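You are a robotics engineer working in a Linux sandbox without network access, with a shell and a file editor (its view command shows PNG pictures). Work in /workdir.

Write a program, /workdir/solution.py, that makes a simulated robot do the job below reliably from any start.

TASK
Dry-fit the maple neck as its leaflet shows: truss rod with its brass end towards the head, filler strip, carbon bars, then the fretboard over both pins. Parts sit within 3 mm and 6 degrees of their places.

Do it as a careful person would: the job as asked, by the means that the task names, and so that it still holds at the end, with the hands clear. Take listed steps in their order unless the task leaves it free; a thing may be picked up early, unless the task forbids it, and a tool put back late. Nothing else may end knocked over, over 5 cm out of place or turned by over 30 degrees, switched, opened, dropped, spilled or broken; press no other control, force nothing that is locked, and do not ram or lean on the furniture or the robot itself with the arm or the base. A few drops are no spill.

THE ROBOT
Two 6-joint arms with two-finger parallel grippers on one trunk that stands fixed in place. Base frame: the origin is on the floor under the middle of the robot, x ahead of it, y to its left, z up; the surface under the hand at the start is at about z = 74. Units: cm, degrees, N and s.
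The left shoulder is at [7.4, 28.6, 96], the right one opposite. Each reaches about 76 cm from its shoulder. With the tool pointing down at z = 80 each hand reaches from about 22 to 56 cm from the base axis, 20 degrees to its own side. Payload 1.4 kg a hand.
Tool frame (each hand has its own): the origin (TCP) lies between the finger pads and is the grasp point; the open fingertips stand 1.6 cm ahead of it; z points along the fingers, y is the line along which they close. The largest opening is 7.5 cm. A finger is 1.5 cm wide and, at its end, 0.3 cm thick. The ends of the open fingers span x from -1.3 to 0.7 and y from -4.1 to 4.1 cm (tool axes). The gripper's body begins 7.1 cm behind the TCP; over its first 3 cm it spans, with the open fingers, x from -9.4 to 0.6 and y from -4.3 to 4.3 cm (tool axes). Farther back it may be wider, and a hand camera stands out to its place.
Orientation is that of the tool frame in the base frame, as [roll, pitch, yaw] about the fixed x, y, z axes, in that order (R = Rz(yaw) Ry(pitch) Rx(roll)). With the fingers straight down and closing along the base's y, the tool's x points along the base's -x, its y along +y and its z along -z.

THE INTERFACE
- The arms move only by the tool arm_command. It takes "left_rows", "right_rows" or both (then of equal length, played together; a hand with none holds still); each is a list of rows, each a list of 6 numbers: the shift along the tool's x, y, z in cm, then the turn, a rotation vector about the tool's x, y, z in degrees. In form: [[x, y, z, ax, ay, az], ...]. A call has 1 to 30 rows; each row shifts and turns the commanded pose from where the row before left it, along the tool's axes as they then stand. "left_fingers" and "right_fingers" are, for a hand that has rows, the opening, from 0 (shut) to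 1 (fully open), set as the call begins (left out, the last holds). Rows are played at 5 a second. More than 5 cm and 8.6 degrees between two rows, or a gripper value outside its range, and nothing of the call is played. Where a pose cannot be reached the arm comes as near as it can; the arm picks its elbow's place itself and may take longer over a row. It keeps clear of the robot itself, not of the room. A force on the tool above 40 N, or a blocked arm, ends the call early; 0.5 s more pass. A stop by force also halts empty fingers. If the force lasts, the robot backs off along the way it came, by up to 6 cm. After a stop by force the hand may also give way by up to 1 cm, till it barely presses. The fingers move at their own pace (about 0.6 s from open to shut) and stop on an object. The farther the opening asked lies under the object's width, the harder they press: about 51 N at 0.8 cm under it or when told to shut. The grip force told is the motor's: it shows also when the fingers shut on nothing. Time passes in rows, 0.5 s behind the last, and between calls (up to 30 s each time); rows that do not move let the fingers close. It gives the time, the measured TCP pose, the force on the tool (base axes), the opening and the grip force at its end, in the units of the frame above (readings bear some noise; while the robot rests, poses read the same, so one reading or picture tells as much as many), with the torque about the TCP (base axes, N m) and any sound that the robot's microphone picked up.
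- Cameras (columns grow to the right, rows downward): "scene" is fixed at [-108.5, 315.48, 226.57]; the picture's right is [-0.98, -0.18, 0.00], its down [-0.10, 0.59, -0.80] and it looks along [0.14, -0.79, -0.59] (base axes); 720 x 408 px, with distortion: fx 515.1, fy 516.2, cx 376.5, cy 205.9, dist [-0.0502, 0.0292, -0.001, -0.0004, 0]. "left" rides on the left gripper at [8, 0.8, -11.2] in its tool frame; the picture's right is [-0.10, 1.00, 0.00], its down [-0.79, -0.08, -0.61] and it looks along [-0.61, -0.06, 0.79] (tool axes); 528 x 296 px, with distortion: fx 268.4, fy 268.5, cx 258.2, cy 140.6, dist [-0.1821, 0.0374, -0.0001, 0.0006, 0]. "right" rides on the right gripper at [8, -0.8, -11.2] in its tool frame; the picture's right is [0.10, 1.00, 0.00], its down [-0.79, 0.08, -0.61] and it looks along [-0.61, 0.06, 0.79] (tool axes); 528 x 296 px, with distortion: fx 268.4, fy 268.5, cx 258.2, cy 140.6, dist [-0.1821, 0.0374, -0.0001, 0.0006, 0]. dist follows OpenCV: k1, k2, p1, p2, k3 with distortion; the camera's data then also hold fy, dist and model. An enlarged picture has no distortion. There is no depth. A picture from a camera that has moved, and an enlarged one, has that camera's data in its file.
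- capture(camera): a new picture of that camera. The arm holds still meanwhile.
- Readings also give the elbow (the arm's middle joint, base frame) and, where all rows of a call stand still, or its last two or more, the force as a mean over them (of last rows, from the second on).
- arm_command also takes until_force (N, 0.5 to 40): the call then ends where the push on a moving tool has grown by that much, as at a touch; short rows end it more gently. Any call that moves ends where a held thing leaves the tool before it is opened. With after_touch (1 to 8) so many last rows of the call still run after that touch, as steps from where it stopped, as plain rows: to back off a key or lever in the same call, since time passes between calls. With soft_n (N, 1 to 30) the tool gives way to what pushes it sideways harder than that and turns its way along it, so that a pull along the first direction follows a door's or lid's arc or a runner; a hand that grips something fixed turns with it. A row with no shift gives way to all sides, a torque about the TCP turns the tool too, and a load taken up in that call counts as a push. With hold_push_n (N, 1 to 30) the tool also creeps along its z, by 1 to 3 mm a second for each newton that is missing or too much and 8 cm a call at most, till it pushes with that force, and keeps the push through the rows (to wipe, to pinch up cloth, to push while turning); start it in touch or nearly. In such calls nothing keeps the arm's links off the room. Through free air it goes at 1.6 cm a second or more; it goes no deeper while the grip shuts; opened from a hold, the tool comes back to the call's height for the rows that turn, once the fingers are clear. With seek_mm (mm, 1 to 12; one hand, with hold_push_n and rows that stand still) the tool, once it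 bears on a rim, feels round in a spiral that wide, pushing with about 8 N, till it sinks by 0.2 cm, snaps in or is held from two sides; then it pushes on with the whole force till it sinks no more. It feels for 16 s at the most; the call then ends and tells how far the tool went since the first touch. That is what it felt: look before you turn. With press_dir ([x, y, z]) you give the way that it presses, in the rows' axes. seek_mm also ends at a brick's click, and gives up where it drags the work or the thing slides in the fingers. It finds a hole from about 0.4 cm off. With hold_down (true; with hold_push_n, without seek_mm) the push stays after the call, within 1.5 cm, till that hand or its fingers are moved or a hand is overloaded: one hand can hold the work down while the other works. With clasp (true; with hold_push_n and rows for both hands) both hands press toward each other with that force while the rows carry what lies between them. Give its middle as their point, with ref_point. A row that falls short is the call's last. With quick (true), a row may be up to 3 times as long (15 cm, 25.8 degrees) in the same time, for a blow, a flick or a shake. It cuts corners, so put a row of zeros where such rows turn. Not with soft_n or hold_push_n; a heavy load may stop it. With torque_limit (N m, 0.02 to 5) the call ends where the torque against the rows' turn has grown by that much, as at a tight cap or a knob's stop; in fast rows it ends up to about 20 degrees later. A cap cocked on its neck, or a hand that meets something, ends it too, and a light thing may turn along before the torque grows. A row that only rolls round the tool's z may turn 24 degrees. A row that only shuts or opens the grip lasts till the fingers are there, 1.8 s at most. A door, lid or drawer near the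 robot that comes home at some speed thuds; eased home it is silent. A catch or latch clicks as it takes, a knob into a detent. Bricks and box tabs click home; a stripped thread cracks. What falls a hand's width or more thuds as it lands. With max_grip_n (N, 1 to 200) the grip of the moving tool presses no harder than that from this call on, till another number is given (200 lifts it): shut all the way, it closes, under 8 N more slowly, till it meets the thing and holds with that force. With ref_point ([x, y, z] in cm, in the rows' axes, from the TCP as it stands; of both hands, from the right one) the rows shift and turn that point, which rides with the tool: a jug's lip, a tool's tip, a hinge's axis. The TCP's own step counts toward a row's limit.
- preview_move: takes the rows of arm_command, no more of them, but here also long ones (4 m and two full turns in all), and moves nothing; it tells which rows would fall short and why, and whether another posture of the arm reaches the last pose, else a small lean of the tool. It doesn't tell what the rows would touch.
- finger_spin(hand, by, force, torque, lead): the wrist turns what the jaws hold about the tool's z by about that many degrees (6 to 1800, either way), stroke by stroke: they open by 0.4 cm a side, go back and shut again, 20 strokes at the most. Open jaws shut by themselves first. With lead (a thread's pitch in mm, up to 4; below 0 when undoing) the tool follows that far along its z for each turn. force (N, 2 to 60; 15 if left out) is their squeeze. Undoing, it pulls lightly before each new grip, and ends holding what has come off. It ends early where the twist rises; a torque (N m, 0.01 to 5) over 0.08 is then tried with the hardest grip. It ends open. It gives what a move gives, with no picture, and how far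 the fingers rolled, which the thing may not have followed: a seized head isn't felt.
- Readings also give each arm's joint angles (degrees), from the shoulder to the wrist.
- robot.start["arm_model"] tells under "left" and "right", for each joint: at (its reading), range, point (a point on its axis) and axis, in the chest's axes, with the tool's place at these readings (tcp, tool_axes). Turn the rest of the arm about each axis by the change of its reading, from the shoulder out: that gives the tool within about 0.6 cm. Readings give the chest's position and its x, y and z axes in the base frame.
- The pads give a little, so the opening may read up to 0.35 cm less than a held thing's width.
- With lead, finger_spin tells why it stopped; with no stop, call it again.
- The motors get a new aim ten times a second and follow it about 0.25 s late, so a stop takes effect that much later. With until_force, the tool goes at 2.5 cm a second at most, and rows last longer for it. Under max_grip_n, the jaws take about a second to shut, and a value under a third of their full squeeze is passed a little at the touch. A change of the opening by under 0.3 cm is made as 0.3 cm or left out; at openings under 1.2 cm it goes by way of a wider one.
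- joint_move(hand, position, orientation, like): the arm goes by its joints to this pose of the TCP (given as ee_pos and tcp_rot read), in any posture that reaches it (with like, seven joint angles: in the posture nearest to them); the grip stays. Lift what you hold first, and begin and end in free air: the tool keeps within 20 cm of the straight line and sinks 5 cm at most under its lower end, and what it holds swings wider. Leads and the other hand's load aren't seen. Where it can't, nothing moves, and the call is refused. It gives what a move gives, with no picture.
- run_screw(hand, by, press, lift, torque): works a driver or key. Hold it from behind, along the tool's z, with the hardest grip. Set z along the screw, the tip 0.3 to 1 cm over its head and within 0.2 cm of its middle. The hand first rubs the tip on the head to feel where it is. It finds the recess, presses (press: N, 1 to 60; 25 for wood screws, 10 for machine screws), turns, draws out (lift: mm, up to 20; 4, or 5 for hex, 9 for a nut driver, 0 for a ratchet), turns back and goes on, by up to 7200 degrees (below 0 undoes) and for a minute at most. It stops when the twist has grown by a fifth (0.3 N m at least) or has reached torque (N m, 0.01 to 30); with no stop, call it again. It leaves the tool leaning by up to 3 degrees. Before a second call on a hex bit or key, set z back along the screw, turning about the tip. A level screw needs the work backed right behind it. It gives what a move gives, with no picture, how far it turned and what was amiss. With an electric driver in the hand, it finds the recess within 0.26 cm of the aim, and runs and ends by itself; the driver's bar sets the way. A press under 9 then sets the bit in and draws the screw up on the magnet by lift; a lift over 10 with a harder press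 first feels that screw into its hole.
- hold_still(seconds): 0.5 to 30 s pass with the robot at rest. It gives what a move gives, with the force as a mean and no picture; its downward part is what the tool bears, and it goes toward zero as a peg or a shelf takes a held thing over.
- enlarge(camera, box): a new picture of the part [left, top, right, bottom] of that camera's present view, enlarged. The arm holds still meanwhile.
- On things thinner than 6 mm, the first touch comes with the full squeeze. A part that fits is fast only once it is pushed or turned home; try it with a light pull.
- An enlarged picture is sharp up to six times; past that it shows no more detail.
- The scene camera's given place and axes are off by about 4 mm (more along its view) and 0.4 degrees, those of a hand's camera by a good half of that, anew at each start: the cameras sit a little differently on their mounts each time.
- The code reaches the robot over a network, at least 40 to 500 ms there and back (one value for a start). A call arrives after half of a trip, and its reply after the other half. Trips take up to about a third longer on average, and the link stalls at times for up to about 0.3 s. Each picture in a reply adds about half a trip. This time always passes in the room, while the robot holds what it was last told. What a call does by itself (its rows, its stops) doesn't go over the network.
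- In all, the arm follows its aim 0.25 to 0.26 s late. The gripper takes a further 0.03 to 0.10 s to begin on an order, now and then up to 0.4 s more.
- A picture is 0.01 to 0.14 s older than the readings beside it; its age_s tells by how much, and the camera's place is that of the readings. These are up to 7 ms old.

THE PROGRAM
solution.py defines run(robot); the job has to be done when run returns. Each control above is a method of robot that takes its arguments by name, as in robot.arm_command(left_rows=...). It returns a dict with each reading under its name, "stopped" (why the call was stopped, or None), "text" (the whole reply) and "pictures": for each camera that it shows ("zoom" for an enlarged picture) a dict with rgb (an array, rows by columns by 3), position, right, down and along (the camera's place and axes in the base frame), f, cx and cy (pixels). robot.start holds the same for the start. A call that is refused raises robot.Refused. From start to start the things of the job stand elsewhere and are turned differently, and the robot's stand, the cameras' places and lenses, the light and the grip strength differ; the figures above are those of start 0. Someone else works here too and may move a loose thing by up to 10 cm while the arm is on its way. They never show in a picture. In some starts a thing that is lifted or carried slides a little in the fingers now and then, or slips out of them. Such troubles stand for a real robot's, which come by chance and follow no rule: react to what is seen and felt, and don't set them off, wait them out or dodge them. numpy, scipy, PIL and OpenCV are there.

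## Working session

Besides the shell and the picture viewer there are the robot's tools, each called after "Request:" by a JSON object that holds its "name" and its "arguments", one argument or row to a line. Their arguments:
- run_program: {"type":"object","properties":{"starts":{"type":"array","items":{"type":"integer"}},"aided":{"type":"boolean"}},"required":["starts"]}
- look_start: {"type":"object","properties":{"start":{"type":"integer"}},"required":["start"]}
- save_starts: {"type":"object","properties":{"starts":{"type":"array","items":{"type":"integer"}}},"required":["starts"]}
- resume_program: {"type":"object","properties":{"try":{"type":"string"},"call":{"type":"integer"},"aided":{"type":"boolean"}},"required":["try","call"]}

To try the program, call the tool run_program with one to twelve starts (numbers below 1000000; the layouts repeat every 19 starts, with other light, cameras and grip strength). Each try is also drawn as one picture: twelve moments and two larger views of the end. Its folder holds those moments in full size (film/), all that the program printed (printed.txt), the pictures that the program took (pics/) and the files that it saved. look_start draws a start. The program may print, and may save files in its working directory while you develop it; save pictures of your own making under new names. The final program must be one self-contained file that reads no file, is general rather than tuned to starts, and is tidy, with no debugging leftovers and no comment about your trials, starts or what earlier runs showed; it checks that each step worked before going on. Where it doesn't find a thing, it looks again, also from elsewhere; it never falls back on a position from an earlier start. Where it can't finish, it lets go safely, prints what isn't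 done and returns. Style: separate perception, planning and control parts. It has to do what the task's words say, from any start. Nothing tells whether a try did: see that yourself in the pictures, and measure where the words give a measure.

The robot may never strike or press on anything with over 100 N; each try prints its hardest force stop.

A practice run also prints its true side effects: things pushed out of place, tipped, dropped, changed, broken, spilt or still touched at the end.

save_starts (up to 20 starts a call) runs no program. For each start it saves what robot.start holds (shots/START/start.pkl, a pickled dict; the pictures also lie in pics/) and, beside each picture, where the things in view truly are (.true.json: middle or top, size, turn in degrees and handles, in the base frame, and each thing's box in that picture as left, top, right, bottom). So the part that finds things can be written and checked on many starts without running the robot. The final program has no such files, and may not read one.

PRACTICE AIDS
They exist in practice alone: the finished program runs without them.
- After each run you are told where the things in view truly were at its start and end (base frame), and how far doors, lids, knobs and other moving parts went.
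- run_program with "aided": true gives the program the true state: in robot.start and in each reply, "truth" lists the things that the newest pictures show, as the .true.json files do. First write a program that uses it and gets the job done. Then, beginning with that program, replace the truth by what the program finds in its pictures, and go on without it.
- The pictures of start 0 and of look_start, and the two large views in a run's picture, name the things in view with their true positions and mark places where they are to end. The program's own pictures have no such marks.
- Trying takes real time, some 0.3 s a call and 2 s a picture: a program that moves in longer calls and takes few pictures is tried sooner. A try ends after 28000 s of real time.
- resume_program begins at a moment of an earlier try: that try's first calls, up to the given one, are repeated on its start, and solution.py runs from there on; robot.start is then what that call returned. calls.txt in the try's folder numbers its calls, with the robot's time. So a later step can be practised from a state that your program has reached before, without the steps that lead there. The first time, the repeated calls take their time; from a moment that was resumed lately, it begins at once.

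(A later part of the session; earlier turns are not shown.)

```bash
cd /workdir && cat dev/c5_find.py dev/c6_plan.py dev/c7_control.py
```

```text
# ======================================================================================
# Perception 3: finding the things in a view from above, made from the pictures
# ======================================================================================

class TopView:
    """Log colours of the table as seen from above, for things at a given height. Rows go along y, columns along x."""

    CELL = 0.23
    CORNER = np.array([5.0, -72.0])
    SHAPE = (628, 348)

    def __init__(self, height):
        rows, columns = np.indices(self.SHAPE)
        self.points = np.dstack([self.CORNER + self.CELL * np.dstack([columns, rows]), np.full(self.SHAPE, height)])
        self.colour = np.zeros((*self.SHAPE, 3), np.float32)
        self.detail = np.zeros(self.SHAPE, np.float32)

    def add(self, picture, camera, hidden):
        """Each place keeps the colour of the picture that shows it in most detail."""
        points = apply(inverse(camera), self.points)
        pixels = picture.project(points)
        coarse = points[2::4, 2::4]
        covered = hidden(coarse.reshape(-1, 3)).reshape(coarse.shape[:2])
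        covered = cv2.resize(covered.astype(np.float32), self.SHAPE[::-1]) > 0
        detail = picture.focal[0] * (camera[2, 3] - self.points[0, 0, 2]) / (points ** 2).sum(axis=2)
        detail *= picture.contains(pixels, 1) & ~covered & (detail > 2.6)
        colour = np.log(picture.colours(pixels) + 10)
        green = (detail > 0) & (colour[..., 1] > colour[..., 0] - 0.02) & (colour @ [0.5, -1, 0.5] < -0.1)
        if green.sum() > 500:
            colour -= np.median(colour[green], axis=0)  # relative to the table, so that the light's tint drops out
            better = detail > self.detail
            self.colour[better], self.detail[better] = colour[better], detail[better]

    def colours_at(self, pose, points):
        cells = np.rint((apply(pose, points)[:, 1::-1] - self.CORNER[::-1]) / self.CELL).astype(int)
        return self.colour[tuple(np.clip(cells, 0, np.subtract(self.SHAPE, 1)).T)]

    def sweep(self, pattern, length, count):
        """The best places for a long straight thing, as (score, pose); pattern rates its cross-section from 0 to 1."""
        seen = (self.detail > 0).astype(np.float32)
        if not seen.any():
            return []
        centre, radius = cv2.minEnclosingCircle(cv2.findNonZero(seen))
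        size, cells = 2 * int(radius) + 41, int(length / self.CELL) | 1
        found = []
        for angle in rad(np.arange(0, 180, 1.5)):
            turn = rotation(angle * Z_AXIS)[:2, :2]
            warp = np.c_[turn, centre - turn @ [size // 2, size // 2]]
            values, known = (cv2.warpAffine(layer, warp, (size, size), flags=cv2.INTER_LINEAR | cv2.WARP_INVERSE_MAP)
                             for layer in (self.colour, seen))
            rating = np.clip(pattern(*cv2.split(cv2.blur(values, (5, 1)))), 0, 1)
            rating = (cv2.dilate(rating, np.ones((3, 1))) - 0.4) * (cv2.erode(known, np.ones((7, 5))) > 0.99)
            inner, outer = (cv2.boxFilter(rating, -1, (n, 1), normalize=False) for n in (cells, cells + 16))
            score = cv2.blur((2 * inner - outer) / (0.6 * cells), (3, 3))
            for _ in range(count):
                _, top, _, (column, row) = cv2.minMaxLoc(score)
                score[max(row - 7, 0):row + 8] = -1
                place = self.CORNER + self.CELL * warp @ [column, row, 1]
                found.append((top, frame((*place, self.points[0, 0, 2]), angle * Z_AXIS)))
        best = []
        for score, pose in sorted(found, key=lambda item: -item[0]):
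            if score > 0.15 and len(best) < count and not any(overlap(pose, other, length) for _, other in best):
                best.append((score, pose))
        return best


def overlap(pose, other, length):
    """Whether two long things would lie along one another."""
    points = apply(inverse(other) @ pose, np.linspace(-0.5, 0.5, 21)[:, None] * length * X_AXIS)
    return ((np.abs(points[:, 1]) < 1.1) & (np.abs(points[:, 0]) < length / 2)).mean() > 0.3


def reversed_pose(pose):
    return pose @ frame(turn=np.pi * Z_AXIS)


def aside(layer, cells):
    return np.roll(layer, cells, axis=0)


def ridge(layer, cells=5):
    return layer - np.maximum(aside(layer, cells), aside(layer, -cells))


def neck_pattern(red, green, blue):
    """Three dark channels between four bright lands."""
    groove = ridge(-(red + green) / 2, 3)
    return np.minimum(groove, np.minimum(aside(groove, 6), aside(groove, -6))) / 0.15


def rod_pattern(red, green, blue):
    return np.minimum(ridge(blue - red), blue - red - 0.15) / 0.25


def filler_pattern(red, green, blue):
    return np.minimum(ridge(red - green), red - green - 0.25) / 0.2


def bar_pattern(red, green, blue):
    """Black, or grey where it mirrors the light, and not the shaded side of something coloured."""
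    colour = cv2.dilate(np.maximum(red - green - 0.5, blue - red - 0.45), np.ones((5, 1)))
    return np.minimum(np.maximum(ridge(-green) / 0.25, ridge(blue - green) / 0.09), -colour / 0.08)


def board_pattern(red, green, blue):
    tint = (red + blue) / 2 - green
    inside = np.minimum(aside(tint, 8), aside(tint, -8))
    return np.minimum(inside - np.maximum(aside(tint, 16), aside(tint, -16)) + 0.04, inside - 0.12) / 0.12


def candidates(view, kind):
    """The poses at which a thing of this kind may lie, the likeliest first."""
    pattern, length, count, least = {
        "neck": (neck_pattern, 37.2, 2, 0.15), "rod": (rod_pattern, 38.1, 2, 0.4), "filler": (filler_pattern, 40.6, 3, 0.4),
        "bar": (bar_pattern, 37.0, 5, 0.4), "board": (board_pattern, NECK_LENGTH, 1, 0.35)}[kind]
    poses = [pose for score, pose in view.sweep(pattern, length, count) if score > least]
    patch = np.array([(x, y, 0) for x in (-0.3, 0, 0.3) for y in (-0.3, 0, 0.3)])

    def brass(pose):
        return np.sort(view.colours_at(pose, 2 * patch + 21.7 * X_AXIS) @ YELLOWER)[-3:].mean()

    def dots(pose):
        return np.mean([view.colours_at(pose, patch + (*dot, 0))[:, 2].max() for dot in DOTS])

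    if kind == "rod":  # the blue sleeve lies off the rod's middle, away from the brass end
        return [max(pose, reversed_pose(pose), key=brass) @ frame(1.1 * X_AXIS) for pose in poses]
    if kind == "board":
        return [max(pose, reversed_pose(pose), key=dots) for pose in poses]
    return poses


# ======================================================================================
# Planning: postures, routes, viewpoints and grips
# ======================================================================================

def other(hand):
    return HANDS[hand == "left"]


def grid(*ranges):
    return [values.ravel() for values in np.meshgrid(*ranges, indexing="ij")]


class Planner:
    ARM_GAP = 2.0  # between the spheres of the two arms

    def __init__(self, belief, neck):
        self.belief, self.neck = belief, neck

    # ---- postures

    def posture(self, hand, tool):
        """The posture at which the tool truly has this pose; NaN where it is out of reach."""
        chain = self.belief.arms[hand].chain
        joints = true = chain.inverse(tool)
        for _ in range(2):
            joints = joints + true - self.belief.true_joints(hand, joints)
        usable = (chain.room(joints).min(axis=-1) > 0) & (true[..., 2] > chain.low[2] - rad(5))
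        return np.where(usable[..., None], joints, np.nan)

    def strain(self, hand, joints):
        """A cost that rises near the joints' limits and near the trunk; infinite for postures that cannot be used."""
        chain = self.belief.arms[hand].chain
        gap = np.nan_to_num(self.trunk_gap(chain.balls(joints)), nan=-1)
        cost = np.exp(-chain.room(joints) / rad([8, 8, 10, 5, 8, 5])).sum(axis=-1) + np.exp(-gap)
        return np.where(gap > -0.5, cost, np.inf)

    def parked(self, hand):
        return self.posture(hand, frame((28, 28 if hand == "left" else -28, 97), pointing_down(0)))

    def small_step(self, hand, end, middle, shifts, sinking):
        """Joint turns that shift a held part's end (x, y, z) and its middle (y, z), given in the neck's axes.

        The shoulder and the elbow stick and jump, so they take part only to sink, and they never turn back.
        The part's roll is left free instead, and so is the middle's height unless it is to sink.
        """
        twists = self.belief.arms[hand].chain.twists(self.belief.true_joints(hand))
        axes = self.belief.pose(self.neck)[:3, :3].T
        at_end, at_middle = (axes @ (twists[:3] - skew(point) @ twists[3:]) for point in (end, middle))
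        weights = np.array([1, 1, 1, 1, 1 if sinking else 0.02, 1.5])
        rates = np.r_[np.r_[at_end, at_middle[1:], axes[:1] @ twists[3:]] * weights[:, None], 0.3 * np.eye(6)]
        most = np.array([1, sinking + 1e-9, sinking + 1e-9, 1, 1, 1])
        return lsq_linear(rates, np.r_[np.r_[shifts, 0] * weights, np.zeros(6)], ([-1, 0, 0, -1, -1, -1], most), "bvls").x

    # ---- room

    def balls(self, hand, joints=None):
        """Spheres round the arm and what it holds."""
        chain, true = self.belief.arms[hand].chain, self.belief.true_joints(hand, joints)
        balls = [chain.balls(true)]
        for body in self.belief.bodies:
            if body.holder == hand:
                centres = apply(chain.forward(true) @ self.belief.local(body), body.axis())
                balls.append(np.concatenate([centres, np.full_like(centres[..., :1], 1 + body.width / 2)], axis=-1))
        return np.concatenate(balls, axis=-2)

    @staticmethod
    def trunk_gap(balls):
        return np.min([solid.distance(balls[..., 8:, :3]) - balls[..., 8:, 3] for solid in TRUNK], axis=(0, -1))

    def outward(self):
        """The sign of the neck's y on the side away from the robot."""
        return -np.sign(inverse(self.belief.pose(self.neck))[1, 3])

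    def room_gap(self, balls):
        """How far the spheres stay above the things, and short of the leaflet and of the room beyond the head."""
        if self.neck.anchor is None:
            return (balls[..., 2] - balls[..., 3]).min(axis=-1) - TABLE_Z - 10
        x, y, z = np.moveaxis(apply(inverse(self.belief.pose(self.neck)), balls[..., 6:, :3]), -1, 0)
        return (np.minimum(np.minimum(z - 3.5, 14 - self.outward() * y), 39 - x) - balls[..., 6:, 3]).min(axis=-1)

    def route(self, hand, goal, avoid):
        """Postures that lead to the goal clear of the spheres to avoid, the trunk and the room; None if there are none."""
        here, chain = self.belief.joints(hand), self.belief.arms[hand].chain
        ups = [self.posture(hand, frame((-4, 0, 6)) @ chain.forward(joints)) for joints in (here, goal)]
        ways = [[], ups[:1], ups[1:], ups]
        if not any(body.holder == hand for body in self.belief.bodies):
            ways += [[self.parked(hand)], [ups[0], self.parked(hand), ups[1]]]
        for way in ways:
            way = np.array([here, *way, goal])
            if not np.isnan(way).any():
                balls = self.balls(hand, np.linspace(way[:-1], way[1:], 14, axis=1).reshape(-1, 6))
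                gaps = np.array([clearance(balls, avoid) - 1, self.trunk_gap(balls), self.room_gap(balls)])
                if (gaps.min(axis=1) > np.minimum(0, np.minimum(gaps[:, 0], gaps[:, -1]) - 0.7)).all():
                    return list(way[1:])
        return None

    # ---- viewpoints

    def viewpoints(self, hand, targets, bearings, avoid, distance, elevation):
        """Postures, the best first, whose camera looks at the first target and sees the others too."""
        far, high, around, aside, tilt = grid(distance * np.array([1, 1.15, 1.35, 1.6, 1.9]), rad(np.arange(25, 76, 10)),
                                              rad(np.arange(0, 360, 15)), rad([-24, -12, 0, 12, 24]), rad([12, 20]))
        off = np.abs((around[:, None] - bearings + np.pi) % (2 * np.pi) - np.pi).min(axis=1)
        cost = 2 * (far / distance - 1) + np.abs(high - rad(elevation)) / rad(30) + (off / rad(50)) ** 2 + np.abs(aside)
        eyes = targets[0] + far[:, None] * np.c_[np.cos(high) * np.cos(around), np.cos(high) * np.sin(around), np.sin(high)]
        turns = pointing_down(around + np.pi + aside, np.arctan(np.cos(aside) / np.tan(high)) - tilt)
        joints = self.posture(hand, pose_of(turns, eyes - turns @ self.belief.mount(hand)[:3, 3]))
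        cost += self.strain(hand, joints) + np.abs(np.nan_to_num(joints) - self.belief.joints(hand)).max(axis=1) / 8
        best = np.argsort(cost)[:min(np.isfinite(cost).sum(), 1500)]
        balls = self.balls(hand, joints[best])
        sights = [np.linspace(eyes[best], target, 10, axis=1)[:, :-1] for target in targets]
        blocked = np.array([clearance(np.dstack([sight, 0 * sight[..., :1]]), avoid[..., :21, :]) < -1 for sight in sights])
        cost = cost[best] + 0.5 * blocked.sum(axis=0)
        good = (self.room_gap(balls) > 0) & (clearance(balls, avoid) > self.ARM_GAP) & ~blocked[0]
        return joints[best[good]][np.argsort(cost[good])]

    # ---- grips

    @staticmethod
    def grips(part, depth, x, facing, lean, roll):
        """Tool poses in the part's frame, at which the higher fingertip reaches this deep below the part's top."""
        turns = pointing_down(facing, lean, roll)
        tip = turns @ [np.mean(TIP_X), 0, TIP_Z]
        corner = np.abs(turns[:, 2, 0]) * np.ptp(TIP_X) / 2
        tip_z = corner - depth - part.width / 2 * np.abs(np.tan(roll))
        pad = tip - turns[:, :, 2] * ((tip_z + depth / 2) / turns[:, 2, 2])[:, None]
        return pose_of(turns, np.c_[x - pad[:, 0], -pad[:, 1], tip_z - tip[:, 2]])

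    def choose_grip(self, part, seat, depth):
        """The hand and grip that take the part with most ease, and can set it on its seat if any can.

        The board may lie beyond the reach of a square grip, so askew ones count too, at a price.
        """
        slants = (np.arange(-6, 6.1, 2), np.arange(-15, 16, 3), np.arange(-10.5, 11, 3.5)) if part.kind == "board" else ([0],) * 3
        facing, lean, shift, yaw, roll = grid((0, np.pi), rad(np.arange(-30, 35, 4)), slants[0], rad(slants[1]), rad(slants[2]))
        grips = self.grips(part, depth, part.balance + shift, facing + yaw, lean, roll)
        price = (lean / rad(30)) ** 2 + np.abs(shift) / 1.2 + np.abs(yaw) / rad(2.5) + np.abs(roll) / rad(2.5)
        best = (np.inf, None, None)
        for hand in HANDS:
            cost = price + self.strain(hand, self.posture(hand, self.belief.pose(part) @ grips))
            for index in np.argsort(cost)[:min(np.isfinite(cost).sum(), 60)]:
                tools = [raised(pose, height) @ grips[index] for pose, height in ((seat, -1), (seat, 4), (self.belief.pose(part), 3))]
                later = np.minimum(self.strain(hand, self.posture(hand, np.array(tools))), (10, 10, 3)).sum() / 2
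                best = min(best, (cost[index] + later, hand, grips[index]), key=lambda item: item[0])
        return best[1:]

    def over(self, hand, tool, height):
        """A posture about this far over a tool pose, drawn in toward the shoulder if need be."""
        inward = unit((self.belief.arms[hand].chain.points[0] - tool[:3, 3]) * [1, 1, 0])
        joints = self.posture(hand, pose_of(np.eye(3), height * Z_AXIS + np.arange(0, 3, 0.15)[:, None] * inward) @ tool)
        return joints[np.argmax(np.isfinite(joints[:, 0]))]


# ======================================================================================
# Control: moving the arms and taking pictures
# ======================================================================================

class Trouble(Exception):
    """A step did not work."""


class Driver:
    LAG = rad([0.26, 0.8, 0.42, 0.4, 0.58, 0.5])      # how far friction keeps each motor behind its command
    RUN_UP = rad([0.7, 1.0, 1.0, -1.0, 0.8, 0.8])     # a joint that always arrives this way always lags alike

    def __init__(self, robot, belief, planner):
        self.robot, self.belief, self.planner = robot, belief, planner
        self.command = {hand: belief.arms[hand].motors for hand in HANDS}
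        self.goal = dict(self.command)
        self.droop = {hand: np.zeros(6) for hand in HANDS}

    # ---- rows

    def play(self, hand, commands, **options):
        """Sends one row for each of these commanded postures."""
        for first in range(0, len(commands), 30):
            postures = np.array([self.command[hand], *commands[first:first + 30]])
            poses = self.belief.arms[hand].chain.forward(postures)
            steps = inverse(poses[:-1]) @ poses[1:]
            rows = np.c_[steps[:, :3, 3], np.degrees(turn_of(steps))].tolist()
            reply = self.robot.arm_command(**{hand + "_rows": rows}, **options)
            self.belief.read(reply)
            self.command[hand] = postures[-1]
            if reply["stopped"] or "out of reach" in reply["text"]:
                self.rebase(hand, reply)
                raise Trouble(f"the {hand} arm did not finish a move: {reply['stopped'] or 'out of reach'}")

    def rebase(self, hand, reply):
        """After a move that was cut short, the command is set to where the arm is."""
        arm = self.belief.arms[hand]
        self.command[hand] = self.goal[hand] = arm.motors
        self.droop[hand], arm.side = np.zeros((2, 6))
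        self.belief.shake(hand, 0, 2)
        try:
            self.belief.read(self.robot.joint_move(hand=hand, position=reply[hand + "_ee_pos"],
                                                   orientation=reply[hand + "_tcp_rot"], like=reply[hand + "_joint angles"]))
        except self.robot.Refused:
            pass

    def follow(self, hand, postures, speed, opening=None):
        """Goes through the postures at about this speed (cm/s), leading each joint by its lag and its slack."""
        if np.isnan(postures).any():
            raise Trouble(f"the {hand} arm cannot reach far enough")
        arm = self.belief.arms[hand]
        commands = [self.command[hand]]
        for goal in postures:
            way = goal - self.goal[hand]
            arm.side = np.where(np.abs(way) > rad(0.04), np.sign(way), arm.side)
            start, end = commands[-1], goal + self.droop[hand] + (self.LAG + self.belief.state[arm.slack]) * arm.side
            poses = arm.chain.forward(np.linspace(start, end, 9))
            steps = inverse(poses[:-1]) @ poses[1:]
            length = 8 * np.linalg.norm([steps[:, :3, 3], 30 * turn_of(steps)], axis=2).max()
            count = 2 + int(5 * length / speed)
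            commands += list(start + np.outer(1 - np.cos(np.pi * np.arange(1, count + 1) / count), end - start) / 2)
            self.goal[hand] = goal
        options = {} if opening is None else {hand + "_fingers": opening / FULL_GAP}
        self.play(hand, commands[1:] + commands[-1:], **options)

    def fingers(self, hand, opening):
        self.play(hand, [self.command[hand]] * 3, **{hand + "_fingers": opening / FULL_GAP})

    # ---- moves

    def travel(self, hand, joints, opening=None):
        """A move through free air; the other arm first gets out of the way if it has to."""
        route = self.planner.route(hand, joints, self.planner.balls(other(hand)))
        if route is None and not any(body.holder == other(hand) for body in self.belief.bodies):
            self.park(other(hand))
            route = self.planner.route(hand, joints, self.planner.balls(other(hand)))
        if route is None:
            raise Trouble(f"the {hand} arm has no free way")
        self.follow(hand, route, 14, opening)

    def travel_to_any(self, hand, postures):
        """Goes to the first of these postures to which the way is free, and tells whether there was one."""
        for joints in postures[:25]:
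            route = self.planner.route(hand, joints, self.planner.balls(other(hand)))
            if route is not None:
                self.follow(hand, route, 14, FULL_GAP)
                return True
        return False

    def park(self, hand):
        self.travel_to_any(hand, [self.planner.parked(hand)])

    def approach(self, hand, joints, opening=None, share=1.0):
        """A precise move through free air, by way of a run-up. What is left of the error is made up the next time."""
        self.follow(hand, [joints - share * self.RUN_UP, joints], 4, opening)
        self.droop[hand] += 0.7 * np.clip(joints - self.belief.joints(hand), -rad(1), rad(1))

    def lift(self, hand, height, opening=None):
        tool = self.belief.tool(hand)
        self.follow(hand, [self.planner.over(hand, tool, height)], 4, opening)

    def step_by(self, hand, turns, speed=2.5):
        """Goes through small joint turns, each counted from the last goal."""
        self.follow(hand, self.goal[hand] + np.array(turns), speed)

    # ---- pictures

    def capture(self, hand):
        return self.belief.take(hand, self.robot.capture(camera=hand)["pictures"][hand])

    def enlarge(self, hand, points):
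        """A picture of the part of the view that holds these points; None if none of them is in view."""
        whole = self.belief.arms[hand].lens
        pixels = whole.project(apply(inverse(self.belief.camera(hand)), points))
        pixels = pixels[whole.contains(pixels)]
        if not len(pixels):
            return None
        low, high = pixels.min(axis=0), pixels.max(axis=0)
        size = whole.size * np.clip(((high - low + 12) / whole.size).max(), 1 / 5, 0.9)
        corner = np.clip((low + high - size) / 2, 0, whole.size - size)
        reply = self.robot.enlarge(camera=hand, box=[int(value) for value in (*corner, *(corner + size))])
        return self.belief.take(hand, reply["pictures"]["zoom"])
```

```bash
cd /workdir && cat dev/c8_survey.py dev/c9_job.py dev/dbg.py dev/sh.py dev/tx.py
```

```text
# ======================================================================================
# Looking round: where the neck and the parts are
# ======================================================================================

class Scout:
    def __init__(self, belief, planner, driver, neck):
        self.belief, self.planner, self.driver, self.neck = belief, planner, driver, neck

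    def look(self, hand, bodies=(), at=None):
        """Takes a picture, enlarged round the points at if given, and fits the neck and these bodies in it."""
        picture = self.driver.capture(hand) if at is None else self.driver.enlarge(hand, at)
        if picture is None:
            return [None] * len(bodies)
        if self.belief.observe(hand, self.neck, 0.75) is False:
            self.belief.shake(hand, 0.5, 3)
            self.belief.observe(hand, self.neck, 0.75)
        return [self.belief.observe(hand, body, 0.6) for body in bodies]

    def find_neck(self):
        """Finds the neck in a picture from high up, and with it the first measure of each arm's errors."""
        tips = {hand: [self.belief.match(hand, self.belief.arms[hand].tips)] for hand in HANDS}
        for lean, facing in ((22, 0), (22, 35), (22, -35), (8, 0), (35, 0)):
            for hand, side in (("left", 1), ("right", -1)):
                joints = self.planner.posture(hand, frame((31, 15 * side, 101), pointing_down(rad(facing), rad(lean))))
                self.driver.travel_to_any(hand, [joints])
                for enlarged in (True, False):
                    if enlarged:
                        self.driver.enlarge(hand, apply(self.belief.tool(hand), self.belief.arms[hand].tips.shape.points))
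                    else:
                        self.driver.capture(hand)
                    tips[hand].append(self.belief.match(hand, self.belief.arms[hand].tips))
            if self.spot_neck():
                break
        else:
            raise Trouble("the neck was not found")
        for hand in HANDS:
            best = max(filter(None, tips[hand]), key=lambda samples: samples.weights.sum())
            self.belief.absorb(hand, self.belief.arms[hand].tips, best)

    def spot_neck(self):
        guesses = []
        for hand in HANDS:
            view = TopView(TABLE_Z + NECK_HEIGHT)
            view.add(self.belief.arms[hand].picture, self.belief.camera(hand), self.belief.hider(hand))
            for pose in candidates(view, "neck"):
                for turned, along in itertools.product((pose, reversed_pose(pose)), np.arange(-12, 13, 3)):
                    guess = turned @ frame(along * X_AXIS)
                    seen = inverse(self.belief.camera(hand)) @ guess
                    doubt = np.diag(np.r_[1.2, 0.15, 1.2, rad([3, 3, 1])] ** 2)
                    fit, samples = fit_shape(self.belief.arms[hand].picture, self.neck.shape, seen, doubt,
                                             self.belief.hider(hand))
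                    if samples is not None and samples.quality > 0.8:
                        score = np.sqrt(samples.share) @ (np.minimum(1, 2.5 * samples.weights) - 0.6)
                        guesses.append((score, hand, guess, samples))
        if not guesses:
            return False
        _, hand, guess, samples = max(guesses, key=lambda item: item[0])
        self.belief.put(self.neck, guess, (5, 3, 0.03, 0.02, 0.02, 6))
        self.belief.absorb(hand, self.neck, samples)
        return self.belief.observe(other(hand), self.neck, 0.8) is not False

    def survey(self, outward, turn=0.0):
        """A view from above of the table this far outward of the neck, from two places."""
        view, neck = TopView(TABLE_Z + REST_HEIGHT + 0.6), self.belief.pose(self.neck)
        sign = self.planner.outward()
        targets = sorted(apply(neck, [(x, sign * outward, -1.5) for x in (-8, 14)]), key=lambda point: -point[1])
        for first, target in zip(HANDS, targets):
            for hand in (first, other(first)):
                postures = self.planner.viewpoints(hand, [target], [heading(neck) - sign * np.pi / 2 + turn],
                                                   self.planner.balls(other(hand)), 34, 65)
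                if self.driver.travel_to_any(hand, postures):
                    self.look(hand)
                    view.add(self.belief.arms[hand].picture, self.belief.camera(hand), self.belief.hider(hand))
                    break
        return view

    def identify(self, view, part):
        """Takes the first candidate in the view that is no other part and that the last pictures bear out."""
        neck = self.belief.pose(self.neck)
        taken = [self.belief.pose(body) for body in self.belief.bodies if body is not part and body.anchor is not None]
        for pose in candidates(view, part.kind):
            if any(overlap(pose, pose_taken, part.length) for pose_taken in taken):
                continue
            if part.kind in ("bar", "filler") and pose[:3, 0] @ neck[:3, 0] < 0:
                pose = reversed_pose(pose)
            pose[2, 3] = TABLE_Z + REST_HEIGHT + part.height
            self.belief.put(part, pose, (0.6, 0.3, 0.03, 0.5, 0.05, 1.0))
            verdicts = [self.belief.observe(hand, part, 0.6) for hand in HANDS]
            if any(verdicts):
                return True
        part.anchor = None
        return False

    def find(self, part, company=()):
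        """Looks for the part, and for the others that should lie near it, from several places if need be."""
        usual = 11 if part.kind == "board" else -16
        for outward, turn in ((usual, 0), (usual + 6, 25), (usual - 6, -25), (0, 0)):
            view = self.survey(outward, rad(turn))
            found = [body for body in (part, *company) if self.identify(view, body)]
            if part in found:
                return
        raise Trouble(f"the {part.name} was not found")


# ======================================================================================
# The job
# ======================================================================================

class Fitter:
    def __init__(self, robot):
        self.neck = Body("neck", neck_shape())
        self.rod = Body("truss rod", rod_shape(), (43.3, 0.6, 1.0), "rod")
        self.filler = Body("filler strip", strip_shape(40.6, 0.6, 0.6), (40.6, 0.6, 0.6), "filler")
        self.bars = [Body(f"{nth} carbon bar", strip_shape(37, 0.5, 1.0), (37, 0.5, 1.0), "bar") for nth in ("first", "second")]
        self.board = Body("fretboard", board_shape(), (NECK_LENGTH, 5.25, 0.6), "board")
        self.strips = [self.rod, self.filler, *self.bars]
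        self.belief = Belief(robot.start, [self.neck, *self.strips, self.board])
        self.planner = Planner(self.belief, self.neck)
        self.driver = Driver(robot, self.belief, self.planner)
        self.scout = Scout(self.belief, self.planner, self.driver, self.neck)

    def near_end(self, hand, pose, part):
        """The sign of the part's x at the end that this hand can watch best."""
        shoulder = self.belief.arms[hand].chain.points[0]
        return np.sign(apply(inverse(pose), shoulder + 20 * X_AXIS)[0])

    def post_watcher(self, hand, part, pose, postures):
        """Puts the other hand where it sees one end of the part at this pose, out of this hand's way."""
        watcher = other(hand)
        end = self.near_end(watcher, pose, part)
        avoid = np.concatenate([self.planner.balls(hand, joints) for joints in postures])
        outward = heading(pose) + (end < 0) * np.pi
        joints = self.planner.viewpoint(watcher, apply(pose, end * (part.length / 2 - 4) * X_AXIS),
                                        [outward + rad(70), outward - rad(70)], avoid)
        if joints is None:
            raise Trouble("there is no place to watch from")
        self.driver.travel(watcher, joints, FULL_GAP)
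        return end

    def watch(self, hand, part, end, span):
        points = [(end * (part.length / 2 - x), y, 0) for x in (-1.5, span) for y in (-3, 3)]
        points = np.concatenate([np.linspace(a, b, 8) for a, b in zip(points[:2], points[2:])])
        return self.scout.look(other(hand), [part], apply(self.belief.pose(part), points))[part]

    def peek(self, hand, part):
        tool, pose = self.belief.tool(hand), self.belief.pose(part)
        toward_camera = np.sign(tool[:3, 0] @ pose[:3, 0])
        points = [(toward_camera * x, y, 0) for x in (0, 2, 4, 5.5) for y in (-3.6, 3.6)]
        return self.scout.look(hand, [part], apply(pose, points))[part]

    def pick(self, part, hand, grip):
        belief, driver = self.belief, self.driver

        def target(height):
            return raised(belief.pose(part) @ grip, height)

        def miss():
            return apply(inverse(belief.pose(part)), apply(belief.tool(hand), TIP_Z * Z_AXIS)) - apply(grip, TIP_Z * Z_AXIS)

        over = self.planner.posture(hand, target(6))
        end = self.post_watcher(hand, part, belief.pose(part), [over, self.planner.posture(hand, target(0), over)])
        driver.travel(hand, over, FULL_GAP)
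        belief.loosen(part, (0.3, 0.1, 0.02, 0.3, 0.03, 0.3))
        say('see', self.scout.look(other(hand), [part])[part], self.watch(hand, part, end, 6), self.scout.look(hand, [part])[part])
        driver.move(hand, target(1.5), opening=2.4)
        self.peek(hand, part)
        for attempt in range(5):
            driver.move(hand, target(0), speed=2)
            self.peek(hand, part)
            say('grasp miss', miss())
            if (np.abs(miss()) < (0.4, 0.15, 0.1)).all():
                break
        driver.fingers(hand, 0)
        say('gap', belief.arms[hand].gap)
        self.take_hold(part, hand)
        self.peek(hand, part)
        driver.move(hand, raised(belief.tool(hand), 6))
        say('see', self.peek(hand, part), self.scout.look(other(hand), [part])[part], self.watch(hand, part, end, 6))
        d = belief.local(part) @ grip
        tell(part.name, 'in hand', (inverse(belief.local(part)) @ inverse(grip))[:3, 3], np.degrees(turn_of(d)))

    def take_hold(self, part, hand):
        """The part now rides with the hand, squared up between the pads."""
        belief = self.belief
        belief.hand_over(part, hand)
        belief.loosen(part, (0.08, 0.3, 0.06, 4, 0.3, 2))
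        closing = belief.local(part)[1]  # the tool's y in the part's axes, and the part's offset along it
        side = np.sign(closing[1])
        rates = np.zeros((3, len(belief.state)))
        rates[:, part.slot] = np.eye(6)[[1, 3, 5]]
        belief.learn(rates, side * np.array([-closing[3], closing[2], -closing[0]]), (0.03, rad(1.0), rad(0.3)))

    def slanted(self, part, seat, slide, heel, middle):
        """The part's pose with its underside at (sideways, up) from the seat's line at its heel end and at its middle."""
        a, b = np.array([seat[0] + slide - part.length / 2, *heel]), np.array([seat[0] + slide, *middle])
        along = unit(b - a)
        across = unit(np.cross(Z_AXIS, along))
        pose = frame(b + seat[1] * Y_AXIS, np.transpose([along, across, np.cross(along, across)]))
        return self.belief.pose(self.neck) @ pose @ frame(part.height * Z_AXIS)

    def standing(self, part, seat):
        """Where the underside lies at the heel end, the middle and the head end, relative to the seat's line."""
        pose = inverse(self.belief.pose(self.neck)) @ self.belief.pose(part)
        return apply(pose, part.axis(3) - part.height * Z_AXIS) - part.axis(3) - (*seat, 0)

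    def insert(self, part, hand, seat):
        belief, driver = self.belief, self.driver

        def tool(*where):
            return self.slanted(part, seat, *where) @ inverse(belief.local(part))

        def measure(tag):
            seen = self.peek(hand, part), self.watch(hand, part, end, 14)
            tell(tag, seen, self.standing(part, seat).ravel())

        hover = (0.35, (0, 0.5), (0, 1.2))
        over = self.planner.posture(hand, raised(tool(*hover), 3))
        end = self.post_watcher(hand, part, self.slanted(part, seat, *hover),
                                [belief.arms[hand].joints, over, self.planner.posture(hand, tool(*hover), over)])
        self.scout.look(other(hand))
        driver.travel(hand, over)
        self.scout.look(hand, [part])
        driver.move(hand, tool(*hover))
        measure('hover')
        driver.move(hand, tool(*hover), speed=2)
        measure('hover')
        driver.move(hand, tool(0.35, (0, -0.35), (0, 0.5)), speed=2)
        belief.loosen(part, (0.05, 0.01, 0.03, 0.3, 0.4, 0.1))
        measure('press')
        driver.move(hand, *[tool(0.35, (y, -0.35), (0, 0.5)) for y in (0.35, -0.35, 0.2, -0.1, 0)], speed=1.5)
        belief.loosen(part, (0.05, 0.01, 0.03, 0.3, 0.4, 0.1))
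        measure('swept')
        slide = 0 if part is self.filler else -0.2
        driver.move(hand, tool(slide, (0, -0.4), (0, 0.4)), speed=1.5)
        belief.loosen(part, (0.1, 0.01, 0.03, 0.3, 0.3, 0.1))
        measure('slid')
        tips = apply(inverse(belief.local(part)), [(x, 0, TIP_Z) for x in TIP_X])[:, 2].min()
        deepest = -(part.height + tips) + 0.03
        steps = zip((0.15, -0.15, 0.12, -0.1, 0.06, 0), np.linspace(0.15, deepest, 6))
        driver.move(hand, *[tool(slide, (0, min(-0.4, z)), (y, z)) for y, z in steps], speed=1.5)
        belief.loosen(part, (0.1, 0.01, 0.08, 0.3, 0.4, 0.1))
        measure('down %.2f' % deepest)
        belief.hand_over(part, None)
        driver.fingers(hand, 2.0)
        part.fitted = True
        driver.move(hand, raised(belief.tool(hand), 6))
        driver.fingers(hand, FULL_GAP)
        self.scout.look(hand)
        self.watch(hand, part, end, 8)
        self.watch(hand, part, -end, 8)

    def fit_strip(self, part, seat):
        if part.anchor is None:
            self.scout.find(part, [strip for strip in self.strips if strip.anchor is None and strip is not part])
        depth = 0.3 if part is self.filler else 0.45
        hand, grip = self.planner.choose_grip([self.belief.pose(part), self.slanted(part, seat, 0, (0, 0), (0, 0))], depth)
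        tell(part.name, hand, self.belief.pose(part)[:3, 3], 'grip', grip[:3, 0])
        self.pick(part, hand, grip)
        self.insert(part, hand, seat)
import cv2,numpy as np
def overlay(pic,samples_list,sc=1.5,text='',mask=None):
    im=cv2.resize(pic.rgb.clip(0,255).astype(np.uint8)[...,::-1],None,fx=sc,fy=sc,interpolation=cv2.INTER_CUBIC)
    if mask is not None:
        m=cv2.resize(mask.astype(np.uint8),im.shape[1::-1],interpolation=0); cs,_=cv2.findContours(m,cv2.RETR_LIST,cv2.CHAIN_APPROX_NONE); cv2.drawContours(im,cs,-1,(255,0,255),1)
    for s in samples_list:
        if s is None: continue
        for u,w in zip(s.pixels,s.weights):
            cv2.circle(im,tuple(np.int32(((u+.5)*sc-.5)*16)),14,(255,255,0) if w>.25 else (0,0,255),-1,cv2.LINE_AA,4)
    im=im[::-1,::-1].copy(); cv2.putText(im,text,(4,14),0,.45,(0,255,255),1); return im
def sheet(ims,cols,out):
    H=max(i.shape[0] for i in ims);W=max(i.shape[1] for i in ims)
    M=np.zeros((H*((len(ims)+cols-1)//cols),W*cols,3),np.uint8)
    for k,i in enumerate(ims): M[k//cols*H:k//cols*H+i.shape[0],k%cols*W:k%cols*W+i.shape[1]]=i
    cv2.imwrite(out,M)
def hidmask(b,hand):
    p=b.arms[hand].picture; u,v=np.meshgrid(np.arange(0,528,2)+.5,np.arange(0,296,2)+.5)
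    K=np.array([[p.focal[0],0,p.centre[0]],[0,p.focal[1],p.centre[1]],[0,0,1]])
    xy=cv2.undistortPointsIter(np.stack([u,v],-1).reshape(-1,1,2),K,np.array(p.dist if p.dist is not None else np.zeros(5),float),None,None,(3,30,1e-9)).reshape(-1,2)
    m=b.hider(hand)(np.c_[xy,np.ones(len(xy))]*60).reshape(u.shape); return m
import sys,cv2; sys.path.insert(0,'/workdir/dev')
from dbg import sheet
d=sys.argv[1]; d=d if d.startswith('v/') else f'runs/{d}/dbg'
ns=[]
for a in sys.argv[2:]:
    if '-' in a: x,y=a.split('-'); ns+=list(range(int(x),int(y)+1))
    else: ns.append(int(a))
ims=[cv2.imread(f'/workdir/{d}/{n:03d}.jpg') for n in ns]
sheet([i for i in ims if i is not None],2 if len(ns)<=4 else 3,'/workdir/v/s.png')
import sys,pickle,re
st,log=pickle.load(open(f'/workdir/runs/{sys.argv[1]}/rec.pkl','rb'))
for i,(n,k,e) in enumerate(log):
    if n in('capture','enlarge'): continue
    t=[l for l in e['text'].split('\n') if not re.match(r'(left|right)_\w+( angles)?:|chest|clock',l)]
    if len(sys.argv)>2 and str(i) in sys.argv[2:]: print(i,e['text'],{a:b for a,b in e.items() if a not in('text','pictures','truth')})
    elif any(t): print(i,e['clock'],' | '.join(t)[:400])
```

View /workdir/start0/pics/000_scene.png

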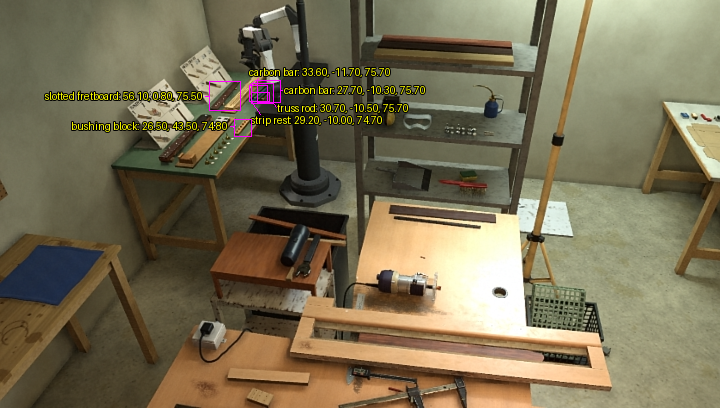

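```bash
cd /workdir && ls runs/009_start5 runs/009_start5/film && cut -c1-260 runs/009_start5/log.txt | head -90 && python3 dev/sh.py 009_start5 11-25
```

```text
runs/009_start5:
calls.txt
dbg
film
film.png
log.txt
pics
printed.txt
rec.pkl
solution.py

runs/009_start5/film:
00_0s.png
01_12s.png
02_40s.png
03_53s.png
04_66s.png
05_84s.png
06_95s.png
07_113s.png
08_126s.png
09_140s.png
10_167s.png
11_179s.png
   go l 2s [ 31.2  14.9 101.9] dq [-16.5 -33.5  30.2 -16.4  11.2 -18.1] eq [-0.18  0.01 -0.51  0.49 -0.36 -0.32] e [-0.03  0.03  0.21] F [1.4, -2.3, 1.3] gap 7.51
   pic 1 l z2.8 fing 80/0.99
   pic 2 l z1.0 fing 47/0.99
   go r 5s [ 31.1 -14.9 101.6] dq [ 22.7 -11.1   0.6  -9.4  12.6  20.9] eq [ 0.25 -0.16  0.3  -0.1   0.11 -0.02] e [-0.12  0.03 -0.07] F [2.4, 0.7, 2.0] gap 7.51
   pic 3 r z2.8 fing 80/0.99
   pic 4 r z1.0 fing 50/0.98 |neck [-1.86  2.51 -0.61] [-2.49 -1.49 -2.06] |neck [-1.16  1.3  -1.28] [-1.26  4.85 -2.25] |fing [-0.17 -0.11  0.25] [-0.1   0.    0.15] |fing [ 0.42 -0.08 -0.5 ] [-0.16  0.01  0.16]
   go l 12s [28.   2.9 93.2] dq [ 21.6  11.1   9.  -23.1   1.9 -10.8] eq [ 0.26  0.2   0.43 -0.44  0.23  0.01] e [-0.1  -0.03 -0.29] F [0.0, 0.8, 2.7] gap 7.51
   pic 5 l z1.0 neck 205/0.96 |neck [-0.38 -0.09 -0.32] [-0.28 -0.17 -0.73]
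   go r 15s [ 32.7 -24.7  97.4] dq [-23.1  10.2  -1.8   6.2 -11.  -22.5] eq [ 0.02  0.07  0.21  0.   -0.02 -0.09] e [-0.09 -0.01 -0.12] F [-2.9, 0.6, -2.4] gap 7.51
   pic 6 r z1.0 neck 192/0.97 rod 118/0.82 stri 114/0.95 bar 102/0.98 bar 94/0.89 |neck [-0.63  0.21 -0.78] [-0.09 -0.5  -0.32] |rod [-0.22  0.31 -0.1 ] [ 0.21 -0.17 -0.35] |rod [-0.01 -0.13 -0.11] [0.29 0.06 0.21] |stri [ 0.46  0.27 -0.02] [ 0.07 -0.02 -0.63]
[ 14.8] truss rod right [ 40.97 -17.56  76.13] grip [-0.99  0.    0.12]
   go l 29s [32.   1.9 87.3] dq [ -1.6   8.8   5.1 -16.2   8.1  12. ] eq [-0.19  0.02 -0.02  0.01 -0.06  0.29] e [ 0.08  0.05 -0.01] F [-0.7, -0.1, 1.2] gap 7.51
   go r 33s [ 40.1 -17.7  83. ] dq [ -0.4  23.1   6.6 -23.8  -7.9  82.4] eq [-0.22  0.26 -0.32  0.64 -0.07 -0.2 ] e [-0.09 -0.13 -0.02] F [-0.8, 0.9, 1.3] gap 7.51
   pic 7 l z1.0 neck 188/0.88 rod 114/0.94 |rod [0.03 0.19 0.01] [ 0.06 -0.02 -0.05]
   pic 8 l z3.6 rod 162/0.82
   pic 9 r z1.0 neck 168/1.00 rod 51/0.95 |neck [0.23 0.48 0.01] [-0.07  0.09 -0.39] |rod [ 0.01 -0.13  0.11] [-0.08  0.07  0.01]
[ 33.3] see True True True
   go r 36s [ 40.6 -17.9  78.6] dq [-0.5  5.6  2.6 -8.9 -0.1 -0.1] eq [-0.05  0.22 -0.11  0.12  0.13 -0.09] e [-0.03 -0.07 -0.1 ] F [2.3, -0.1, 1.2] gap 2.41
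   pic 10 r z2.4 rod 64/1.00
   go r 38s [ 40.6 -17.8  77.2] dq [ 0.3  1.8  0.8 -2.7 -0.1 -0. ] eq [ 0.04 -0.    0.12 -0.06  0.18 -0.05] e [-0.06 -0.04 -0.06] F [-1.3, -0.8, 0.9] gap 2.41
   pic 11 r z2.3 rod 65/1.00
[ 38.3] grasp miss [ 0.07  0.08 -0.08]
[ 40.0] gap 0.52
   pic 12 r z2.2 rod 55/1.00
   go r 43s [ 40.4 -17.8  82.6] dq [ 0.  -7.6 -3.9 11.6 -0.   0. ] eq [-0.    0.74  0.08  0.03  0.09 -0.07] e [-0.23 -0.07 -0.48] F [0.3, 0.1, -3.3] gap 0.52
   pic 13 r z2.2 rod 54/1.00
   pic 14 l z1.0 neck 161/0.97 rod 104/0.93 |rod [-0.04  0.03 -0.01] [ 0.42 -0.   -0.13]
   pic 15 l z4.1 neck 128/1.00 rod 165/0.86 |neck [-0.02  0.11  0.13] [-0.37 -0.04  0.01]
[ 42.9] see True True True
[ 42.9] truss rod in hand [0.13 0.02 0.02] [-0.5   0.11 -0.05]
   go l 46s [47.3  7.7 90.4] dq [-22.1  12.8 -25.    6.8 -11.5 -20. ] eq [ 0.01 -0.08  0.03  0.31  0.35  0.08] e [-0.07  0.15  0.01] F [-4.1, 2.4, -0.1] gap 7.51
   pic 16 l z1.0 neck 278/0.93 |neck [ 0.07 -0.13 -0.21] [-0.5   0.06 -0.21]
   go r 49s [ 53.7 -12.2  83.4] dq [  4.5  30.6 -57.3  25.7   1.9  11.4] eq [ 0.16  0.51 -0.37  0.61  0.45  0.26] e [-0.19 -0.04 -0.32] F [-5.5, -1.7, -1.2] gap 0.52
   pic 17 r z1.0 neck 78/1.00 rod 22/1.00
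   go r 51s [ 53.8 -12.4  80.6] dq [-0.1  0.8  4.6 -6.1 -0.4 -0.3] eq [-0.17  0.5  -0.52  0.61  0.22 -0.2 ] e [-0.08 -0.23 -0.23] F [-0.3, 0.2, -0.3] gap 0.52
   pic 18 r z2.2 neck 210/1.00 rod 55/1.00 |neck [ 0.13  0.12 -0.08] [ 0.   -0.02 -0.25]
   pic 19 l z2.6 neck 268/1.00 rod 173/0.90 |neck [-0.04  0.18 -0.07] [-0.31 -0.13 -0.13]
[ 50.8] hover (np.True_, np.True_) [ 0.47 -0.17  0.26  0.45 -0.11  0.98  0.44 -0.05  1.7 ]
   go r 52s [ 53.8 -12.4  80.2] dq [ 0.1 -0.6  0.6 -0.6  0.1  0.2] eq [ 0.14  0.38  0.25 -0.05  0.53  0.1 ] e [-0.2  -0.08 -0.49] F [0.5, -0.1, -2.7] gap 0.52
   pic 20 r z2.2 neck 216/1.00 rod 54/1.00
   pic 21 l z2.6 neck 270/0.99 rod 153/0.93
[ 52.5] hover (np.True_, np.True_) [ 0.64 -0.04 -0.3   0.62 -0.11  0.62  0.6  -0.17  1.54]
   go r 54s [ 53.8 -12.2  80.2] dq [ 0.2 -0.1  0.6 -1.  -0.1  0. ] eq [ 0.01 -0.06 -0.05  0.54  0.15  0.1 ] e [-0.16 -0.08  0.05] F [4.0, 0.2, -1.3] gap 0.52
   pic 22 r z2.2 neck 216/1.00 rod 55/1.00
   pic 23 l z2.6 neck 290/0.99 rod 148/0.91
[ 54.3] press (np.True_, np.True_) [ 0.53  0.07 -0.36  0.51 -0.02  0.52  0.49 -0.11  1.39]
   go r 59s [ 53.8 -12.1  79.5] dq [ 0.2 -0.5  1.  -1.   0.1 -0.1] eq [ 0.08  0.25  0.83 -0.66  0.37  0.24] e [-0.19 -0.08 -0.61] F [5.4, 1.0, -1.5] gap 0.52
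   pic 24 r z2.2 neck 219/1.00 rod 56/1.00
   pic 25 l z2.7 neck 351/0.99 rod 89/1.00
[ 59.1] swept (np.True_, np.True_) [ 0.47  0.02 -1.12  0.45 -0.07 -0.16  0.43 -0.16  0.81]
   go r 61s [ 53.9 -11.5  79.9] dq [ 0.6 -0.4 -0.5  0.2 -0.3  0.3] eq [ 0.04  0.42 -0.58  0.59  0.11  0.05] e [-0.07 -0.02 -0.13] F [-2.9, -1.1, -2.2] gap 0.52
   pic 26 r z2.2 neck 218/1.00 rod 56/1.00
   pic 27 l z2.6 neck 325/0.99 rod 125/0.97
[ 61.3] slid (np.True_, np.True_) [-0.11  0.02 -0.61 -0.13  0.03  0.27 -0.15  0.03  1.15]
   go r 66s [ 54.  -11.8  79. ] dq [-0.7 -0.7  4.  -4.3 -2.2 -0.6] eq [-0.19  0.06 -0.14  0.31  0.37  0.09] e [ 0.03 -0.28 -0.04] F [-5.0, -0.6, 0.2] gap 0.52
   pic 28 r z2.2 neck 218/1.00 rod 56/1.00
   pic 29 l z2.6 neck 358/0.99 rod 112/1.00
[ 66.0] down -0.60 (np.True_, np.True_) [-0.14  0.07 -0.71 -0.14  0.05 -0.59 -0.14  0.03 -0.48]
   go r 71s [ 54.1 -11.8  84.5] dq [-0.  -3.2 -7.6 10.9  0.  -0. ] eq [-0.02  0.65 -0.22 -0.22  0.05 -0.04] e [ 0.06 -0.02 -0.46] F [1.4, 0.0, -1.4] gap 2.0
   pic 30 r z1.0 neck 209/1.00
   pic 31 l z3.8 neck 366/1.00 rod 105/0.15
   pic 32 l z3.4 neck 366/0.91 rod 105/0.52
[ 72.2] filler strip right [ 35.31 -18.25  75.74] grip [-0.98  0.    0.21]
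   go l 76s [26.5 -0.1 86.9] dq [ 31.6 -13.8  26.4  -3.2  14.7  29.4] eq [ 0.21 -0.14  0.37 -0.5  -0.04 -0.15] e [-0.12 -0.07 -0.05] F [1.7, -1.8, -0.7] gap 7.51
   go r 79s [ 34.7 -18.6  82.9] dq [ -6.6 -39.   73.1 -31.2  -5.5 -13.7] eq [-0.25  0.1  -0.15  0.01  0.1  -0.15] e [ 0.12 -0.15 -0.01] F [3.6, 1.5, -1.0] gap 7.51
   pic 33 l z1.0 neck 146/0.68 stri 101/0.92 |stri [ 0.22  0.05 -0.08] [0.17 0.23 0.16]
   pic 34 l z3.6 stri 144/0.97
   pic 35 r z1.0 neck 175/0.99 stri 52/1.00 |stri [ 0.08 -0.23  0.03] [ 0.    0.02 -0.13]
[ 78.9] see True True True
   go r 82s [ 34.4 -19.   78.4] dq [ -0.5   6.3   4.  -10.4  -0.1  -0.6] eq [-0.24 -0.02  0.2   0.01 -0.18 -0.35] e [-0.13 -0.09 -0.02] F [0.2, 1.9, 1.9] gap 2.35
   pic 36 r z2.5 stri 65/1.00
   go r 84s [ 34.5 -18.9  76.9] dq [ 0.3  2.6  0.5 -3.2  0.3  0.4] eq [ 0.09 -0.13  0.22 -0.06 -0.01  0.19] e [-0.1   0.04  0.01] F [0.1, -1.5, 2.1] gap 2.35
   pic 37 r z2.3 stri 65/1.00
[ 84.0] grasp miss [-0.02  0.05  0.02]
[ 85.8] gap 0.49
   pic 38 r z2.3 stri 53/1.00
   go r 89s [ 34.6 -18.8  82.9] dq [ 0.  -9.7 -3.7 13.5  0.   0. ] eq [-0.03 -0.07 -0.12 -0.1   0.05 -0.15] e [ 0.13 -0.02  0.07] F [1.2, -0.8, -1.9] gap 0.49
   pic 39 r z2.3 stri 53/1.00
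   pic 40 l z1.0 neck 148/0.54 stri 82/0.88 |stri [-0.08  0.09  0.08] [ 0.44  0.02 -0.01]
   pic 41 l z4.2 stri 148/0.99
[ 88.7] see True True True
[ 88.7] filler strip in hand [ 0.02 -0.01 -0.06] [-0.35 -0.1   0.02]
   go l 92s [47.5  7.6 89.7] dq [-31.8  15.6 -27.9   4.  -14.8 -28.6] eq [-0.03  0.11 -0.14  0.54  0.13  0.22] e [-0.11  0.12 -0.08] F [-4.0, 1.8, -0.5] gap 7.51
   pic 42 l z1.0 neck 291/0.92
   go r 95s [ 54.  -10.9  83.6] dq [  7.2  41.3 -72.3  29.2   2.2  14.1] eq [-0.03 -0.27  0.07 -0.07  0.03 -0.13] e [ 0.06 -0.02  0.2 ] F [-6.9, -1.3, 0.0] gap 0.49
   pic 43 r z1.0 neck 90/1.00 stri 21/1.00
   go r 98s [ 53.9 -10.7  80.6] dq [ 0.2  1.8  3.7 -5.2 -0.   0.1] eq [ 0.1  -0.01 -0.34  0.35  0.02  0.09] e [0.   0.09 0.15] F [-1.0, -0.1, 2.1] gap 0.49
   pic 44 r z2.3 neck 215/1.00 stri 53/1.00
   pic 45 l z2.6 neck 318/1.00 stri 161/0.89
[ 97.5] hover (np.True_, np.True_) [0.17 0.16 0.74 0.16 0.12 1.38 0.15 0.09 2.03]
```

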